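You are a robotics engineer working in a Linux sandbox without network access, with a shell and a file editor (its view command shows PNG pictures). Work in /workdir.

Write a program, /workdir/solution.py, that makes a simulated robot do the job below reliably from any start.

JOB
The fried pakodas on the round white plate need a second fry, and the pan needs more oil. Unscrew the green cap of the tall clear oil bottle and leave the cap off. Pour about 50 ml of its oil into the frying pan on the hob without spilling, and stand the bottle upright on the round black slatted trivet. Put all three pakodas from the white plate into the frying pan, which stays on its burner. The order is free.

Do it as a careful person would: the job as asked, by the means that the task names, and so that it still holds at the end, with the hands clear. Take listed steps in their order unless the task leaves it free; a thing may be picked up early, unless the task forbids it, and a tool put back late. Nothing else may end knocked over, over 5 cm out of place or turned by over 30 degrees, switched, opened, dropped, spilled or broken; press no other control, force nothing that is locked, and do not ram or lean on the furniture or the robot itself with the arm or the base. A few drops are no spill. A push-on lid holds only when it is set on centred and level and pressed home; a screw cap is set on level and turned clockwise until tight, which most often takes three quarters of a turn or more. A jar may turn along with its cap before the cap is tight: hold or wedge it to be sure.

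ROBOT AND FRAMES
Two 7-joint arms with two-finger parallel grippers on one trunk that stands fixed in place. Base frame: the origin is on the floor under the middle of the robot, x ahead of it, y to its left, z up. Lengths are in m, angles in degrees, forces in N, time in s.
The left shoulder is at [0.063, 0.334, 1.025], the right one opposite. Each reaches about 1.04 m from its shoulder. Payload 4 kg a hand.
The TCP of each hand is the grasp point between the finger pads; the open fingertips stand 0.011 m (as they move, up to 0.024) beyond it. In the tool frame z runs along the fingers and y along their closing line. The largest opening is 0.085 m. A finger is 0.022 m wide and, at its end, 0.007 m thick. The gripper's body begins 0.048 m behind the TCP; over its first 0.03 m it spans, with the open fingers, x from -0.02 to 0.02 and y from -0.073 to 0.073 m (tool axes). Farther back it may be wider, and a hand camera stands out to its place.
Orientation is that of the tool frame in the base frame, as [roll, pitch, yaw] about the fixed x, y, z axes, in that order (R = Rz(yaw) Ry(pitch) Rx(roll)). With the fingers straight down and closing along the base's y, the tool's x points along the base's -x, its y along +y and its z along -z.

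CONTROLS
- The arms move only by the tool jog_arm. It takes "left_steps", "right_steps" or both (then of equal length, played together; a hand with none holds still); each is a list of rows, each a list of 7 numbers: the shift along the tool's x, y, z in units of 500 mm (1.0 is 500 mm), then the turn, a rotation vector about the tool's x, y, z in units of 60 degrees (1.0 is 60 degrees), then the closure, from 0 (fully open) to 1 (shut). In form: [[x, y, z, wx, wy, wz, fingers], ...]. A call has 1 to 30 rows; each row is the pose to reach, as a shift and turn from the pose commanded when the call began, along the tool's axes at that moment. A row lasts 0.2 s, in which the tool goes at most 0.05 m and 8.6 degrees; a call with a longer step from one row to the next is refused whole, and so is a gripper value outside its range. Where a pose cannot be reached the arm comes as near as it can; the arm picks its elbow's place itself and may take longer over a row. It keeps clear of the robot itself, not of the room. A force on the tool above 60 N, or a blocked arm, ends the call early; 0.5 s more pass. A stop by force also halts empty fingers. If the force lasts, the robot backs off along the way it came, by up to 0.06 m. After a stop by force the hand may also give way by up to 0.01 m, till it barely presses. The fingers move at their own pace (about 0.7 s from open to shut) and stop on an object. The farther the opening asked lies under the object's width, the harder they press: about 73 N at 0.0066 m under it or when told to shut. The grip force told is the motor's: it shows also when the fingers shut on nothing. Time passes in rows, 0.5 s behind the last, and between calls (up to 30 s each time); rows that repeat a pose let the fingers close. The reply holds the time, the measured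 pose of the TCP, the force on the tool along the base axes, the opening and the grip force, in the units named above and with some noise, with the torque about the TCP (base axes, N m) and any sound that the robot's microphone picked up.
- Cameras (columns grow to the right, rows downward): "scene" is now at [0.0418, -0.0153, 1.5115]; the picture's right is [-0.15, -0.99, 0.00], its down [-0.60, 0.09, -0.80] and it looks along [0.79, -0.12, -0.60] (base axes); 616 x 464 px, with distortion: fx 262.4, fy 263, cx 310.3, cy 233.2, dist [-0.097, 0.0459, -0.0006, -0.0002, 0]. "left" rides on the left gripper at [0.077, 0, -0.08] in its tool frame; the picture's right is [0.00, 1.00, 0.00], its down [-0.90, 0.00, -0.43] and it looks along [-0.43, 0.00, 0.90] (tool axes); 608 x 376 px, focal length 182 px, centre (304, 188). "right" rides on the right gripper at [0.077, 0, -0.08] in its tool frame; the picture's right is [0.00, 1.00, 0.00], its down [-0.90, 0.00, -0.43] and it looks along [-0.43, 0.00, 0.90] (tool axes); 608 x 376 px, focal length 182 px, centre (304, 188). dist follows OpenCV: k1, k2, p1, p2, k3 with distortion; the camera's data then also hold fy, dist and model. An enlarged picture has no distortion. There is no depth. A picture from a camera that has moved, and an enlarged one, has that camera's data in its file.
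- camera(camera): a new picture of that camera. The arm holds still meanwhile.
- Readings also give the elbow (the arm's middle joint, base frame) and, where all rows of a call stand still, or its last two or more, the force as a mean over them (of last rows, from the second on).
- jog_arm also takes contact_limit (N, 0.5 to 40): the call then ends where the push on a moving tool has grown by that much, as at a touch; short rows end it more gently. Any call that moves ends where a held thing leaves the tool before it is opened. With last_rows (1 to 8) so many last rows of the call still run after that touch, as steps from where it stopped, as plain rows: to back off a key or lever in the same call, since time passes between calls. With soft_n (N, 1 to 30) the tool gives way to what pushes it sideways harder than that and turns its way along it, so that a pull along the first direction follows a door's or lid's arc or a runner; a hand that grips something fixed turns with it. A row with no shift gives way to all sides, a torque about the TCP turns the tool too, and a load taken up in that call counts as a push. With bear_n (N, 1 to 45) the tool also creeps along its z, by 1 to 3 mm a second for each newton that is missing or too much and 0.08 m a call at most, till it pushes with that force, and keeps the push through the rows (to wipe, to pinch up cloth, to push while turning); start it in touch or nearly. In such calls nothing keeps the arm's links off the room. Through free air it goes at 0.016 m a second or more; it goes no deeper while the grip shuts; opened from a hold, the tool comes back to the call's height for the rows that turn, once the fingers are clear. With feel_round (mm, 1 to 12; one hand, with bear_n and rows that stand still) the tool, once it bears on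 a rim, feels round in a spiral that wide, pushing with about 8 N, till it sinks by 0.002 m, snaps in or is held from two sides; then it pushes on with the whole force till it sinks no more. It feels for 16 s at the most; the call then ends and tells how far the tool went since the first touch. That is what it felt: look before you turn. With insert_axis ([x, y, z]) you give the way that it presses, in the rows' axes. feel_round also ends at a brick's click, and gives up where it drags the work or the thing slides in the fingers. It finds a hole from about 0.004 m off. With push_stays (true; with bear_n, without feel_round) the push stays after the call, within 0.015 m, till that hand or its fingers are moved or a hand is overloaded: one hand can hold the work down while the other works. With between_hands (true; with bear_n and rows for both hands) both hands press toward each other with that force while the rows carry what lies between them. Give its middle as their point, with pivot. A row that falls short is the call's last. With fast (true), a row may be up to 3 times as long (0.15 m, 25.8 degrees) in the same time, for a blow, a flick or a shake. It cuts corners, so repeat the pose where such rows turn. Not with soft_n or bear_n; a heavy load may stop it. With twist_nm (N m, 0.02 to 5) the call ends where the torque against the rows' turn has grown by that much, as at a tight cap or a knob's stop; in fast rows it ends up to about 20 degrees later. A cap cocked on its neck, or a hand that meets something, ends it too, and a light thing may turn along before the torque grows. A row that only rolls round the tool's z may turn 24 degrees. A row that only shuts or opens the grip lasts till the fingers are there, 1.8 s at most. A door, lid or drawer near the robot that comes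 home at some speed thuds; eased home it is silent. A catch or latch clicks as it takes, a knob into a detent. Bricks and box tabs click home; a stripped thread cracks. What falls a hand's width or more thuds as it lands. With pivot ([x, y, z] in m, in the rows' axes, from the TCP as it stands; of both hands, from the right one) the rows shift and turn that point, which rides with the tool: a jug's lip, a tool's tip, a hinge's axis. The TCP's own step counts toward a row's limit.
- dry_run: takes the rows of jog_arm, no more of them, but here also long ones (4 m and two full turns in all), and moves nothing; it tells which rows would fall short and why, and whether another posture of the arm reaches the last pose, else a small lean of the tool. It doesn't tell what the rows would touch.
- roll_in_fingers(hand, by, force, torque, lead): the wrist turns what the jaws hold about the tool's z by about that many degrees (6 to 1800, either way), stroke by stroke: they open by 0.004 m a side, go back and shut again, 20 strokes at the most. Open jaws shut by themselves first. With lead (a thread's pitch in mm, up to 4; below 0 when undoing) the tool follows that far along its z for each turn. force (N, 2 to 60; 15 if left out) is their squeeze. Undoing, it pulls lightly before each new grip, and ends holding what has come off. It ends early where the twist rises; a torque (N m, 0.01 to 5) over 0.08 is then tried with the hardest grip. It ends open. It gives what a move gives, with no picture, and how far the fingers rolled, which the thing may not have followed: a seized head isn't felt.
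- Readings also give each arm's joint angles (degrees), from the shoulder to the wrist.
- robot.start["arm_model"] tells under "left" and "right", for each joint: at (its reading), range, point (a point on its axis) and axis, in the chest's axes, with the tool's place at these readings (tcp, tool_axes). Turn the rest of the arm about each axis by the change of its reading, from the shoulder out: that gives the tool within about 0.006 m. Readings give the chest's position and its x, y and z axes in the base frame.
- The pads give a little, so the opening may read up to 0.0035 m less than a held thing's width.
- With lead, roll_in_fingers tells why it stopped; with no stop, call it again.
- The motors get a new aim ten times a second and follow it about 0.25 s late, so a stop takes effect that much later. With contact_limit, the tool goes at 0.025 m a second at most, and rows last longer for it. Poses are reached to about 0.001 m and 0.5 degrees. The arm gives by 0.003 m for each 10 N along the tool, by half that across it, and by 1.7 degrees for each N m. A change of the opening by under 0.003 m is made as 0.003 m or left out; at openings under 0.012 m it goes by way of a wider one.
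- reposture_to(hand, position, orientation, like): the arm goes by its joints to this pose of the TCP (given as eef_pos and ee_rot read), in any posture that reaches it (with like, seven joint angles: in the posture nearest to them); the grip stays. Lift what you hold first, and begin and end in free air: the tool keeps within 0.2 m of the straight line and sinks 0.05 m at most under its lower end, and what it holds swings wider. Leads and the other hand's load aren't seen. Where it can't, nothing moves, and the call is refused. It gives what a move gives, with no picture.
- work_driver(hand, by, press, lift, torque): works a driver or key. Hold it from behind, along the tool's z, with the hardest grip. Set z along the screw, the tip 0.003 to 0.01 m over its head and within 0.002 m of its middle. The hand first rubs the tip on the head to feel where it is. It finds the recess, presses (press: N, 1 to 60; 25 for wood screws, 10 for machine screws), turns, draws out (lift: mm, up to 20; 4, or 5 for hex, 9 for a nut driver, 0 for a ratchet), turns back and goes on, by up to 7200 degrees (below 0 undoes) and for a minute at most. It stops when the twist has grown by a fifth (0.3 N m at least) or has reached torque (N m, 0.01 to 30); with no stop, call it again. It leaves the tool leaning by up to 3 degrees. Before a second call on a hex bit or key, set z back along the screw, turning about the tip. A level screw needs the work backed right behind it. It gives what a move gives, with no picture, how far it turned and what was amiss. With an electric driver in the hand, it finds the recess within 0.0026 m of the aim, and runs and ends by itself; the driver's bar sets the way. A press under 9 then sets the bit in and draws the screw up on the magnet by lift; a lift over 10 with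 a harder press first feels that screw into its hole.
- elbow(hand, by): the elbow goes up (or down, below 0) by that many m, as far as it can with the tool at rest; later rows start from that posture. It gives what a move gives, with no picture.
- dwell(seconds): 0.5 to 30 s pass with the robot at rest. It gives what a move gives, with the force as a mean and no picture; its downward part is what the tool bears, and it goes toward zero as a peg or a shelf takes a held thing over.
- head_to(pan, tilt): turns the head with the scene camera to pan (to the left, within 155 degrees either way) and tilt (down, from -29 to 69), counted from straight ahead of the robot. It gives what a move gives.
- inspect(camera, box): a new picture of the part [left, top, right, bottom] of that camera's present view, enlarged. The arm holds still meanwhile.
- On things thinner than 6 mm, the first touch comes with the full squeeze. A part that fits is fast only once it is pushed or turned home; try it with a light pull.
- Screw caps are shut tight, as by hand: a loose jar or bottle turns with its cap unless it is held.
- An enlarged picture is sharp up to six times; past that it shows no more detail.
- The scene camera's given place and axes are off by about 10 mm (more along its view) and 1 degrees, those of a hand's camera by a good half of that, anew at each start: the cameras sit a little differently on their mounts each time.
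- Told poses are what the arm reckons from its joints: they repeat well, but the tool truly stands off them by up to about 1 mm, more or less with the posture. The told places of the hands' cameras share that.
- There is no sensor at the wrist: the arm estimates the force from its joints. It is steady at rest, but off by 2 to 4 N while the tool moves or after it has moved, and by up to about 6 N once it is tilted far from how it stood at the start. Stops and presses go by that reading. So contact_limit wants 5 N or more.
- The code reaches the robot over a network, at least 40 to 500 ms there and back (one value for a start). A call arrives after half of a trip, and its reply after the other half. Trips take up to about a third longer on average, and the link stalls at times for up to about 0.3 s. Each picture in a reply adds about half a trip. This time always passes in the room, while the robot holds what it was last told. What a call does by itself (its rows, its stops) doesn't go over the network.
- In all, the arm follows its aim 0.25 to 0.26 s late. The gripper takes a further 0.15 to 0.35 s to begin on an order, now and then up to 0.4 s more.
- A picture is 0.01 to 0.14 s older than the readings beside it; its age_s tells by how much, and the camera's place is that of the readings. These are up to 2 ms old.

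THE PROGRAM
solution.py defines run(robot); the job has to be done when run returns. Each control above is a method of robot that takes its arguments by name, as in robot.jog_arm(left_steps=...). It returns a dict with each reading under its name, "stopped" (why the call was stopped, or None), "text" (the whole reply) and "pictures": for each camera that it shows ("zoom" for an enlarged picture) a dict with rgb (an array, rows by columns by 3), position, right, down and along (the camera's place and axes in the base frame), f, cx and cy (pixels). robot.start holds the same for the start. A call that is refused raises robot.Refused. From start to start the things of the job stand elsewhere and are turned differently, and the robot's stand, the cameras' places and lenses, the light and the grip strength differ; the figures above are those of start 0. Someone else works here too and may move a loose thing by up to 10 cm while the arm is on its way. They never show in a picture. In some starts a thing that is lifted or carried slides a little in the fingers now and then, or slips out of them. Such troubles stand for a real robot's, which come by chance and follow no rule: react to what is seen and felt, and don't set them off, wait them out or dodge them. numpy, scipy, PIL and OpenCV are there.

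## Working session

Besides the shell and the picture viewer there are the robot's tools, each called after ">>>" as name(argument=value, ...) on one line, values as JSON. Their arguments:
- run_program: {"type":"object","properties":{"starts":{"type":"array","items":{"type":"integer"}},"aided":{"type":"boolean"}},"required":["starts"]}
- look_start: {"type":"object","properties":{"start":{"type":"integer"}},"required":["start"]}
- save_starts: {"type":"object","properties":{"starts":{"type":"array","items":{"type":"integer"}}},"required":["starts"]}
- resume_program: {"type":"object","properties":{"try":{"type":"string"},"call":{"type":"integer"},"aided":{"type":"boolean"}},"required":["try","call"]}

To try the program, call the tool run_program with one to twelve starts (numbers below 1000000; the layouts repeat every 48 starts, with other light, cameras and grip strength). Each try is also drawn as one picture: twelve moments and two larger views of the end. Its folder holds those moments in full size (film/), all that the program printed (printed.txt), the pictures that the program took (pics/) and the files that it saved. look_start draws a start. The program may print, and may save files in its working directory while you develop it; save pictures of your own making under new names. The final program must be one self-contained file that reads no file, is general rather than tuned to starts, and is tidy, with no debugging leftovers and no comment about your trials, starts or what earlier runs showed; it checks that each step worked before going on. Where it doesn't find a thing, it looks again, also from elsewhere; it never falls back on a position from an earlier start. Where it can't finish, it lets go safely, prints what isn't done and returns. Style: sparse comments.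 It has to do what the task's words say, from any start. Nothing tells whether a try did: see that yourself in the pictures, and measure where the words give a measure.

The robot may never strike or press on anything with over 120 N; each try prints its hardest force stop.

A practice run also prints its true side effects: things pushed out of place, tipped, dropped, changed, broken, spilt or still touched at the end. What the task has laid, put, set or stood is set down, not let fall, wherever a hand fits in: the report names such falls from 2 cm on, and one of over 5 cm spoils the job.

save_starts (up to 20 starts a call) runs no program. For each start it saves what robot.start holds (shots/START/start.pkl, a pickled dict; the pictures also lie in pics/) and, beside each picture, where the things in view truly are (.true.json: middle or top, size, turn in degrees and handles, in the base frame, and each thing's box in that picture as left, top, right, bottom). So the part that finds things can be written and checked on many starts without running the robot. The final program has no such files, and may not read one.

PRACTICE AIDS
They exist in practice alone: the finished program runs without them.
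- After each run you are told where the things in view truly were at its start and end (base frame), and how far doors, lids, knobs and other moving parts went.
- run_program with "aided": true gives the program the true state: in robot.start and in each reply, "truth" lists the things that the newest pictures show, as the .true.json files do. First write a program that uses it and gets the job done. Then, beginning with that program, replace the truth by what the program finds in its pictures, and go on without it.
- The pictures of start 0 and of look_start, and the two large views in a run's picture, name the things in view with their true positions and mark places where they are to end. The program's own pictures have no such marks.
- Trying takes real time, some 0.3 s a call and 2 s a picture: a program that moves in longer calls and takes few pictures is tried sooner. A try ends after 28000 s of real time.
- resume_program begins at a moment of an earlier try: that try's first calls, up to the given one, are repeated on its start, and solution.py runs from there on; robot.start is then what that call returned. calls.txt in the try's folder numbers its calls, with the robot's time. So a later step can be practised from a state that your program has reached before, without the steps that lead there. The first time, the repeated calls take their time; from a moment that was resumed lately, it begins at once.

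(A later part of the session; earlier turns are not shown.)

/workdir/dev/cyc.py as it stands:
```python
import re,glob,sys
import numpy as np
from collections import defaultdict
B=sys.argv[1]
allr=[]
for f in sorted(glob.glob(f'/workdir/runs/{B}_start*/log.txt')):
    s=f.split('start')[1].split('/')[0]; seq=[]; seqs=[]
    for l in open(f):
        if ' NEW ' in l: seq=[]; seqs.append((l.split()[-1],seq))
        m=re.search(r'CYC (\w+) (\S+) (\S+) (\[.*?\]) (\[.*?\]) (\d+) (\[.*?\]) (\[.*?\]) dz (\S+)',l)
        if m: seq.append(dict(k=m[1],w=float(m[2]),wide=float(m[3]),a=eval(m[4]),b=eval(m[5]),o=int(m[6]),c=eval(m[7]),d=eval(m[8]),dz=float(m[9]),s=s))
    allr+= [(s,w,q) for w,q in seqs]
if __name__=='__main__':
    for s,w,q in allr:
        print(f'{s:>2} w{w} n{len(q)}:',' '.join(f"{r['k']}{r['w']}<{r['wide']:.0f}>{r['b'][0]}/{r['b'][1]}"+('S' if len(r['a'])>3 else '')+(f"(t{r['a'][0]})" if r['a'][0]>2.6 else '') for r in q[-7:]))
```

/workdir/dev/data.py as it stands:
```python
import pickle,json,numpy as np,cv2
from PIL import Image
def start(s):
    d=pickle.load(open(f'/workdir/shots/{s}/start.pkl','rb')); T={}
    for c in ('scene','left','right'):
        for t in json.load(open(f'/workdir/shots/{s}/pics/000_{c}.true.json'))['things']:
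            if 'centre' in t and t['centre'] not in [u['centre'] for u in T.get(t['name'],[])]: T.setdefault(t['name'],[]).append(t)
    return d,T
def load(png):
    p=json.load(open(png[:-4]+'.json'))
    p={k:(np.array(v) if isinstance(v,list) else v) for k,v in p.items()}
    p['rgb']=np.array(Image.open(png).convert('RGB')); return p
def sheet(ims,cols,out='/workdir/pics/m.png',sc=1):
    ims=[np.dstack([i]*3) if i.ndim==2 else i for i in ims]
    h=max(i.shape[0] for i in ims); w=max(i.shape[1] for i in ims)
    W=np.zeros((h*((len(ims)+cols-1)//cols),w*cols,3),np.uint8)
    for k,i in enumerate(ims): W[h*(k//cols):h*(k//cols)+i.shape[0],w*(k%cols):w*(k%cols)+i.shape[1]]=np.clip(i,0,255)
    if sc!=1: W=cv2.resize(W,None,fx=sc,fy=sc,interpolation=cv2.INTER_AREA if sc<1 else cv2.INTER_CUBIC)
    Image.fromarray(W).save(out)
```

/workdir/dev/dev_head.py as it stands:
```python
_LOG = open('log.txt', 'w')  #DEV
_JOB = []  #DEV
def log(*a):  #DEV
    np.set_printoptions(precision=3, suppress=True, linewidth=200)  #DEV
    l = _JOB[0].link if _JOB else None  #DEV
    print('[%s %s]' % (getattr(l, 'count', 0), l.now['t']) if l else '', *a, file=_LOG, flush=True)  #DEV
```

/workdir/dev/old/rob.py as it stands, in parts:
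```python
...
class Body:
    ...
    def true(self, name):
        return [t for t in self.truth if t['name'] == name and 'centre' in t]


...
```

```bash
cd /workdir; cat runs/027_start3/printed.txt | head -20; python3 - <<'E'
import json,glob,pickle,numpy as np
for s in [15,21,33,7,3,5,6,10,18,24,36,4]:
    fs=sorted(glob.glob(f'shots/{s}/pics/*true.json')+glob.glob(f'shots/{s}/*true.json'))
    seen={}
    for f in fs:
        d=json.load(open(f))
        d=d if isinstance(d,list) else d.get('things',d)
        for t in d:
            if t['name'] in('pakoda','side plate') and 'centre' in t: seen[(t['name'],tuple(t['centre']))]=t
    st=pickle.load(open(f'shots/{s}/start.pkl','rb'))
    print(s,st['chest position'],[(k[0][:3],k[1],v.get('yaw'),v.get('size')) for k,v in sorted(seen.items())])
E
```

```text
15 [0.0001, -0.0, 1.0248] [('pak', (0.435, 0.19, 0.888), -90.0, [0.038, 0.033, 0.023]), ('pak', (0.435, 0.27, 0.889), -90.0, [0.037, 0.032, 0.025]), ('pak', (0.5, 0.23, 0.889), -90.0, [0.036, 0.031, 0.025]), ('sid', (0.46, 0.23, 0.88), -90.0, [0.2, 0.197, 0.02])]
21 [-0.0003, 0.0, 1.0247] [('pak', (0.435, 0.14, 0.888), -90.0, [0.038, 0.033, 0.023]), ('pak', (0.435, 0.22, 0.889), -90.0, [0.037, 0.032, 0.025]), ('pak', (0.5, 0.18, 0.889), -90.0, [0.036, 0.031, 0.025]), ('sid', (0.46, 0.18, 0.88), -90.0, [0.2, 0.197, 0.02])]
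33 [0.0, 0.0001, 1.0248] [('pak', (0.435, 0.24, 0.888), -90.0, [0.038, 0.033, 0.023]), ('pak', (0.435, 0.32, 0.889), -90.0, [0.037, 0.032, 0.025]), ('pak', (0.5, 0.28, 0.889), -90.0, [0.036, 0.031, 0.025]), ('sid', (0.46, 0.28, 0.88), -90.0, [0.2, 0.197, 0.02])]
7 [-0.0001, -0.0, 1.0248] [('pak', (0.435, 0.19, 0.888), -90.0, [0.038, 0.033, 0.023]), ('pak', (0.435, 0.27, 0.889), -90.0, [0.037, 0.032, 0.025]), ('pak', (0.5, 0.23, 0.889), -90.0, [0.036, 0.031, 0.025]), ('sid', (0.46, 0.23, 0.88), -90.0, [0.2, 0.197, 0.02])]
3 [-0.0001, -0.0001, 1.0248] [('pak', (0.485, 0.19, 0.888), -90.0, [0.038, 0.033, 0.023]), ('pak', (0.485, 0.27, 0.889), -90.0, [0.037, 0.032, 0.025]), ('pak', (0.55, 0.23, 0.889), -90.0, [0.036, 0.031, 0.025]), ('sid', (0.51, 0.23, 0.88), -90.0, [0.2, 0.197, 0.02])]
5 [-0.0001, -0.0, 1.0247] [('pak', (0.485, 0.14, 0.888), -90.0, [0.038, 0.033, 0.023]), ('pak', (0.485, 0.22, 0.889), -90.0, [0.037, 0.032, 0.025]), ('pak', (0.55, 0.18, 0.889), -90.0, [0.036, 0.031, 0.025]), ('sid', (0.51, 0.18, 0.88), -90.0, [0.2, 0.197, 0.02])]
6 [-0.0, -0.0001, 1.0249] [('pak', (0.535, 0.14, 0.888), -90.0, [0.038, 0.033, 0.023]), ('pak', (0.535, 0.22, 0.889), -90.0, [0.037, 0.032, 0.025]), ('pak', (0.6, 0.18, 0.889), -90.0, [0.036, 0.031, 0.025]), ('sid', (0.56, 0.18, 0.88), -90.0, [0.2, 0.197, 0.02])]
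10 [0.0001, -0.0, 1.0249] [('pak', (0.485, 0.24, 0.888), -90.0, [0.038, 0.033, 0.023]), ('pak', (0.485, 0.32, 0.889), -90.0, [0.037, 0.032, 0.025]), ('pak', (0.55, 0.28, 0.889), -90.0, [0.036, 0.031, 0.025]), ('sid', (0.51, 0.28, 0.88), -90.0, [0.2, 0.197, 0.02])]
18 [0.0002, -0.0001, 1.025] [('pak', (0.485, 0.14, 0.888), -90.0, [0.038, 0.033, 0.023]), ('pak', (0.485, 0.22, 0.889), -90.0, [0.037, 0.032, 0.025]), ('pak', (0.55, 0.18, 0.889), -90.0, [0.036, 0.031, 0.025]), ('sid', (0.51, 0.18, 0.88), -90.0, [0.2, 0.197, 0.02])]
24 [0.0001, -0.0, 1.0248] [('pak', (0.535, 0.19, 0.888), -90.0, [0.038, 0.033, 0.023]), ('pak', (0.535, 0.27, 0.889), -90.0, [0.037, 0.032, 0.025]), ('pak', (0.6, 0.23, 0.889), -90.0, [0.036, 0.031, 0.025]), ('sid', (0.56, 0.23, 0.88), -90.0, [0.2, 0.197, 0.02])]
36 [-0.0001, -0.0001, 1.0247] [('pak', (0.535, 0.14, 0.888), -90.0, [0.038, 0.033, 0.023]), ('pak', (0.535, 0.22, 0.889), -90.0, [0.037, 0.032, 0.025]), ('pak', (0.6, 0.18, 0.889), -90.0, [0.036, 0.031, 0.025]), ('sid', (0.56, 0.18, 0.88), -90.0, [0.2, 0.197, 0.02])]
4 [-0.0, 0.0, 1.0249] [('pak', (0.535, 0.19, 0.888), -90.0, [0.038, 0.033, 0.023]), ('pak', (0.535, 0.27, 0.889), -90.0, [0.037, 0.032, 0.025]), ('pak', (0.6, 0.23, 0.889), -90.0, [0.036, 0.031, 0.025]), ('sid', (0.56, 0.23, 0.88), -90.0, [0.2, 0.197, 0.02])]
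```

```bash
cd /workdir; cat dev/lib.py; python3 - <<'E'
import glob,json,numpy as np
from PIL import Image
ims=[]
for s in ['15','63','21','103','69','3','102','100']:
    fs=sorted(glob.glob(f'runs/027_start{s}/pics/*_left.png'))
    f=fs[2]; j=json.load(open(f[:-3]+'json'))
    print(s,f,{k:j[k] for k in j if k in('position','along','right')})
    ims.append(Image.open(f).crop((224,200,384,376)).resize((400,440),Image.LANCZOS))
W=Image.new('RGB',(1600,880))
for i,m in enumerate(ims): W.paste(m,(i%4*400,i//4*440))
W.save('pics/m.png')
E
```

```text
import os
os.chdir('/tmp')
exec(open('/workdir/dev/a_geo.py').read()+open('/workdir/dev/dev_head.py').read()+open('/workdir/dev/b_see.py').read())
def log(*a): print(*a)
from data import *
import glob
np.set_printoptions(precision=3,suppress=True,linewidth=200)
15 runs/027_start15/pics/016_left.png {'position': [0.4311, 0.1136, 0.9827], 'right': [-0.9987, 0.0507, 0.0033], 'along': [0.019, 0.4327, -0.9013]}
63 runs/027_start63/pics/016_left.png {'position': [0.4365, 0.1139, 0.9828], 'right': [-0.9999, -0.0117, -0.0009], 'along': [-0.0042, 0.4304, -0.9026]}
21 runs/027_start21/pics/016_left.png {'position': [0.4235, 0.0652, 0.9839], 'right': [-0.9898, 0.1423, 0.0048], 'along': [0.0566, 0.424, -0.9039]}
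103 runs/027_start103/pics/016_left.png {'position': [0.4468, 0.1142, 0.9837], 'right': [-0.9855, -0.17, 0.0031], 'along': [-0.0752, 0.42, -0.9044]}
69 runs/027_start69/pics/016_left.png {'position': [0.4304, 0.0636, 0.984], 'right': [-0.9981, 0.0618, -0.0048], 'along': [0.0309, 0.4291, -0.9027]}
3 runs/027_start3/pics/016_left.png {'position': [0.4898, 0.1156, 0.9834], 'right': [-0.9991, -0.0434, 0.0023], 'along': [-0.0204, 0.4231, -0.9058]}
102 runs/027_start102/pics/016_left.png {'position': [0.5432, 0.0638, 0.983], 'right': [-0.9972, -0.0745, 0.0074], 'along': [-0.0388, 0.4296, -0.9021]}
100 runs/027_start100/pics/016_left.png {'position': [0.5476, 0.1141, 0.9828], 'right': [-0.9859, -0.1674, 0.0013], 'along': [-0.0736, 0.4271, -0.9012]}
```

View /workdir/pics/m.png

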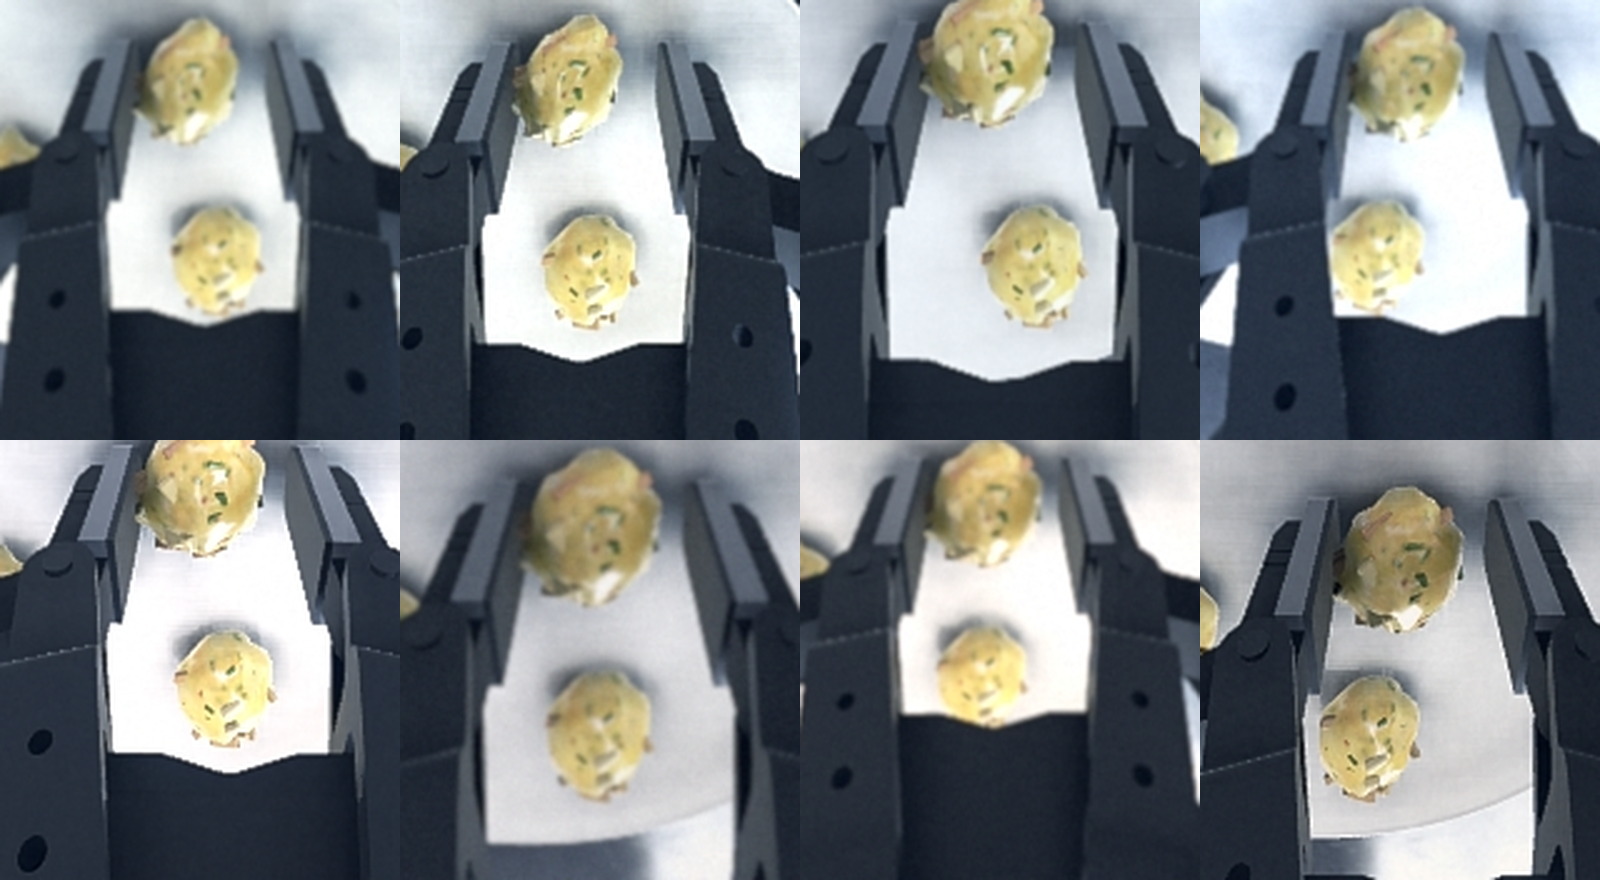

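```bash
cd /workdir/dev; python3 cyc.py 021 | cut -c1-260 | head -40; python3 - <<'E'
import sys
sys.argv=['x','021']
exec(open('/workdir/dev/cyc.py').read().split("if __name__")[0])
from collections import Counter
n=Counter(); e=Counter(); per=Counter(); pe=Counter()
for s,w,q in allr:
    ref=None
    for r in q:
        est=r['b'][0]+r['b'][1]/5
        if ref is None:
            if r['b'][1]>1.5: ref=est
            continue
        key=round(r['w'])
        ev = r['a'][2]>20 or r['b'][1]>20 or r['b'][0]>r['w']+4 or r['a'][1]>r['w']+4 or (r['b'][1]<1 and key<27)
        n[key]+=1; e[key]+=ev; per[s]+=1; pe[s]+=ev
        if ev: print(s,r['k'],r['w'],r['a'],r['b']); break
print(n,e); print({s:(pe[s],per[s]) for s in per})
E
```

```text
 1 w29.3 n6: A27.5<37>28.3/4.1 C25.9<33>28.1/6.9 C27.4<38>28.3/4.4 B27.5<33>27.6/0.0S C26.4<38>26.8/0.2 C24.9<33>25.2/1.2
 1 w33.0 n12: A26.3<32>34.3/1.1 A26.5<33>26.8/0.1 B26.1<38>25.5/0.2 C25.9<33>25.5/0.0 A27.4<38>28.1/0.7 C26.1<38>25.5/0.1 B24.7<38>25.2/1.2
 1 w30.9 n43: A26.2<38>27.3/2.7 A27.4<33>27.6/1.7 C26.9<38>27.6/1.4 C27.4<38>27.6/0.9 B25.3<38>27.3/5.1 A26.5<38>27.6/2.6 B27.2<33>27.6/2.1
10 w30.2 n6: C24.9<38>25.9/5.8S B27.3<33>27.4/0.0 A25.2<38>26.3/3.5 C24.9<33>25.9/4.9 B26.4<34>26.6/0.9 C25.1<33>24.8/0.0S
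10 w29.6 n7: C26.3<38>28.1/6.9 A26.0<38>28.1/7.9 C27.1<38>28.5/5.3 B27.3<38>27.8/0.1S B26.0<38>26.3/0.4 C27.0<33>27.8/0.1 C25.0<38>25.2/1.1
10 w32.1 n9: C27.1<38>26.6/0.0 B26.2<33>27.4/0.0 A26.9<38>27.4/0.2 A27.2<33>27.4/0.2 A26.1<33>26.3/0.0 B27.0<33>27.8/0.1 A25.3<33>25.5/0.4
15 w29.9 n1: B24.9<38>25.2/0.2S
15 w33.1 n6: C25.2<41>26.8/8.5 B25.9<38>26.8/8.0 A27.1<38>28.0/2.3 C26.0<33>26.4/0.3S A27.2<33>27.6/0.4 A25.2<34>25.6/0.1
15 w30.7 n6: A25.9<39>26.0/0.0 A26.0<38>26.0/0.6 A27.0<33>27.2/0.5 C26.4<33>26.0/0.1 C26.3<33>26.0/0.4 C24.7<33>25.2/0.0
18 w32.9 n7: A27.5<41>27.9/1.7 C25.9<38>27.2/5.9 B26.3<34>26.4/0.1S B26.2<38>26.4/0.1 B25.9<33>26.4/0.6 C26.4<34>26.4/0.4 C25.0<34>25.6/0.0
18 w31.3 n8: B27.0<33>27.6/1.8 B27.0<38>26.8/8.5 B27.4<33>26.8/7.5 C27.2<38>27.6/2.1 C25.9<38>26.4/0.2S C26.9<38>26.4/0.2 C24.7<38>24.3/0.1
18 w33.1 n4: A26.4<41>30.0/19.6 A27.3<33>30.4/11.7 C26.4<38>26.4/0.0 B25.0<34>25.6/0.1
18 w30.9 n7: A27.0<39>27.9/11.1 A25.3<32>27.6/8.1 B26.2<38>27.9/8.0 C26.9<38>28.3/4.4 B27.3<38>27.9/0.2S A27.2<33>26.8/0.0 A25.1<33>25.6/0.6
21 w33.4 n4: A26.5<41>27.5/3.8 B27.3<38>27.9/0.7 A27.2<38>27.5/2.1 B25.1<33>25.2/0.0S
21 w29.9 n12: B25.0<33>27.5/15.1 B26.9<38>27.9/9.0 B25.1<33>27.5/11.9 A26.3<34>27.9/9.9 C26.0<38>27.9/9.5 C26.1<38>27.9/8.0 B24.7<33>24.5/0.0S
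21 w31.8 n7: C27.4<40>27.5/1.2 C25.0<33>26.5/14.2 B27.3<38>27.9/1.4 A27.0<34>26.9/9.6 C26.1<33>27.2/5.2 A26.0<38>26.5/0.2S A25.0<38>25.5/0.1
24 w30.6 n3: B27.0<38>28.3/4.3 C26.5<33>26.9/0.1S(t2.8) C24.9<33>24.8/0.4
24 w33.8 n8: B26.0<38>25.9/0.0S A26.3<33>25.9/0.0 B27.1<33>26.9/0.4 B26.1<33>25.9/0.0 A27.1<38>27.3/0.2 A27.0<38>27.3/0.6 B25.0<38>25.2/0.5
24 w32.7 n2: C27.2<40>27.6/1.2 B25.0<38>25.5/0.5S
 3 w30.1 n11: C24.9<33>28.1/12.7 B26.0<34>26.4/0.1S B27.5<38>27.6/0.1 C26.2<38>26.4/0.1 A27.4<34>27.6/0.1 C27.2<34>27.6/0.0 A25.2<38>25.6/0.6
 3 w31.4 n20: B27.1<38>28.1/1.0 C25.2<38>26.8/8.6 C25.9<38>26.8/4.5 A27.4<33>27.6/1.1 C27.0<38>27.6/1.4 C24.7<38>26.8/8.7 C25.2<38>25.2/0.1S
 3 w33.5 n7: A26.1<41>27.6/4.4 A27.3<38>26.8/8.4 B24.9<33>26.8/8.2 C26.3<33>27.2/4.3 A26.3<33>26.0/0.5 A25.9<38>26.0/0.1 B24.8<38>24.8/0.1
33 w33.0 n8: B24.9<33>29.2/21.5 A26.0<34>29.2/18.7 A25.1<34>28.4/19.2 A27.3<38>29.2/7.7 C26.0<38>28.9/11.6 A27.3<38>27.5/0.0 B25.1<38>25.7/1.7
33 w32.7 n5: C27.4<41>27.5/2.0 C25.2<33>26.7/6.8 B24.7<38>26.5/12.0 B26.1<38>26.5/0.8S C25.0<33>25.7/0.3
33 w35.4 n1: A24.9<43>25.7/0.6
36 w34.5 n7: B27.0<42>26.8/6.4 A27.3<38>27.6/2.0 A27.3<38>27.9/0.2S C27.0<33>26.8/0.4 B25.9<33>26.0/0.4 B27.5<33>27.9/0.2 C24.8<38>25.3/0.8
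36 w30.3 n12: B26.0<33>26.4/0.3 B26.4<38>26.4/0.4 C26.0<38>26.4/0.1 C24.8<34>25.6/3.2 C26.2<33>26.0/1.0 C26.1<38>26.4/0.0 C25.2<33>26.0/2.1
36 w32.2 n5: A26.3<40>27.6/3.2 B24.8<33>26.8/7.3 B27.0<33>27.6/2.0 C26.1<38>26.4/0.2S C24.9<34>24.3/0.1
36 w31.7 n4: A27.2<40>27.2/0.3 B27.1<38>27.6/0.1 B27.0<38>27.6/0.2 C25.2<33>25.6/0.1
43 w29.7 n7: C25.9<38>27.9/8.9 B25.1<33>27.9/11.2 C25.1<33>27.9/11.8 A24.7<33>27.9/12.0 A26.3<33>26.4/1.5 A27.3<38>26.7/0.1 C25.1<38>25.5/1.0
43 w33.4 n1: A24.9<41>28.8/0.0
43 w31.5 n47: B26.0<38>27.3/5.3 A27.5<38>27.6/0.9 C27.0<38>27.6/0.8 A26.1<38>27.6/5.2 A25.0<34>26.7/15.4 C27.4<33>27.6/1.9 C27.2<33>27.6/1.0
 5 w30.5 n6: A27.4<38>28.8/4.7 A26.5<33>27.6/9.5 C27.0<33>28.3/5.3 B27.2<33>27.1/0.0S C27.1<38>27.1/0.0 B25.0<38>25.6/0.1
 5 w33.5 n6: B26.2<41>27.1/4.1 A24.9<38>26.8/8.3 B26.4<38>27.1/4.7 C25.0<33>26.8/8.6 A25.2<33>27.1/7.0 A25.1<38>31.9/0.9S
 5 w32.1 n18: A26.2<38>26.8/2.2 B27.4<33>27.6/0.4(t5.9) A26.2<34>26.8/2.0 A27.2<38>27.6/0.2 C26.4<38>27.1/1.1 C24.9<38>26.4/5.5 A25.2<33>25.2/0.4S
 6 w30.6 n2: C27.1<38>25.2/0.5 A25.2<38>25.2/1.4
 6 w33.9 n12: A27.4<34>27.6/0.2 B27.2<38>27.6/0.2 B27.5<38>27.6/0.0 B26.3<33>26.8/0.0 C26.0<38>25.5/0.1 B27.5<38>27.6/0.8 C25.2<33>24.7/0.0
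 6 w31.8 n9: A27.4<33>28.1/0.1 B27.0<38>27.6/1.7 A26.2<33>27.3/2.9 C26.2<33>26.8/7.8 A26.1<33>26.0/0.0S A26.1<33>26.0/0.1 A24.7<38>24.7/0.0
1 C 26.4 [1.5, 26.8, 0.0] [26.8, 0.2]
1 A 26.3 [1.1, 26.8, 14.7] [34.3, 1.1]
1 A 26.4 [1.8, 35.6, 1.5, 'stopped in row 1 (left hand): the held thing left the tool; '] [26.8, 9.5]
10 B 26.4 [1.7, 26.6, 0.4] [26.6, 0.9]
10 B 26.0 [1.8, 26.3, 0.4] [26.3, 0.4]
15 C 26.0 [2.4, 26.4, 0.6, 'stopped in row 5 (left hand): the held thing left the tool; '] [26.4, 0.3]
18 B 26.3 [2.4, 26.4, 0.1, 'stopped in row 3 (left hand): the held thing left the tool; '] [26.4, 0.1]
18 C 25.9 [1.9, 26.4, 0.1, 'stopped in row 5 (left hand): the held thing left the tool; '] [26.4, 0.2]
18 C 26.4 [1.6, 26.4, 0.2] [26.4, 0.0]
18 A 25.1 [1.1, 25.6, 1.6] [25.6, 0.6]
21 B 25.1 [2.1, 25.2, 0.0, 'stopped in row 3 (left hand): the held thing left the tool; '] [25.2, 0.0]
21 B 24.7 [2.0, 24.5, 0.1, 'stopped in row 3 (left hand): the held thing left the tool; '] [24.5, 0.0]
21 A 26.0 [2.1, 26.5, 0.1, 'stopped in row 1 (left hand): the held thing left the tool; '] [26.5, 0.2]
24 C 26.5 [2.8, 26.9, 0.4, 'stopped in row 5 (left hand): the held thing left the tool; '] [26.9, 0.1]
24 B 26.0 [2.2, 25.9, 0.0, 'stopped in row 3 (left hand): the held thing left the tool; '] [25.9, 0.0]
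3 B 26.0 [2.1, 36.0, 0.8, 'stopped in row 3 (left hand): the held thing left the tool; '] [26.4, 0.1]
3 C 25.2 [2.1, 25.2, 0.0, 'stopped in row 5 (left hand): the held thing left the tool; '] [25.2, 0.1]
3 A 26.3 [1.3, 26.4, 23.2] [26.0, 0.5]
33 B 24.9 [2.1, 29.2, 21.5] [29.2, 21.5]
33 B 26.1 [1.9, 26.5, 0.7, 'stopped in row 3 (left hand): the held thing left the tool; '] [26.5, 0.8]
36 B 25.9 [1.6, 26.0, 0.3] [26.0, 0.4]
36 C 26.1 [1.8, 26.4, 0.4] [26.4, 0.0]
36 C 26.1 [2.2, 26.4, 0.1, 'stopped in row 5 (left hand): the held thing left the tool; '] [26.4, 0.2]
43 A 26.3 [1.2, 27.3, 28.0] [26.4, 1.5]
43 A 25.0 [1.1, 26.1, 20.2] [26.7, 15.4]
5 B 25.0 [1.6, 25.6, 0.3] [25.6, 0.1]
5 A 25.1 [2.3, 27.1, 8.5, 'stopped in row 1 (left hand): the held thing left the tool; '] [31.9, 0.9]
5 A 25.2 [2.0, 25.6, 0.1, 'stopped in row 1 (left hand): the held thing left the tool; '] [25.2, 0.4]
6 B 26.3 [2.3, 26.8, 0.1, 'stopped in row 3 (left hand): the held thing left the tool; '] [26.5, 0.1]
6 A 26.1 [2.4, 26.0, 0.0, 'stopped in row 1 (left hand): the held thing left the tool; '] [26.0, 0.0]
Counter({26: 71, 27: 69, 25: 59, 28: 5}) Counter({26: 21, 25: 9, 27: 0, 28: 0})
{'1': (3, 34), '10': (2, 8), '15': (1, 3), '18': (4, 15), '21': (3, 18), '24': (2, 2), '3': (3, 28), '33': (2, 4), '36': (3, 9), '43': (2, 48), '5': (3, 27), '6': (2, 8)}
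```

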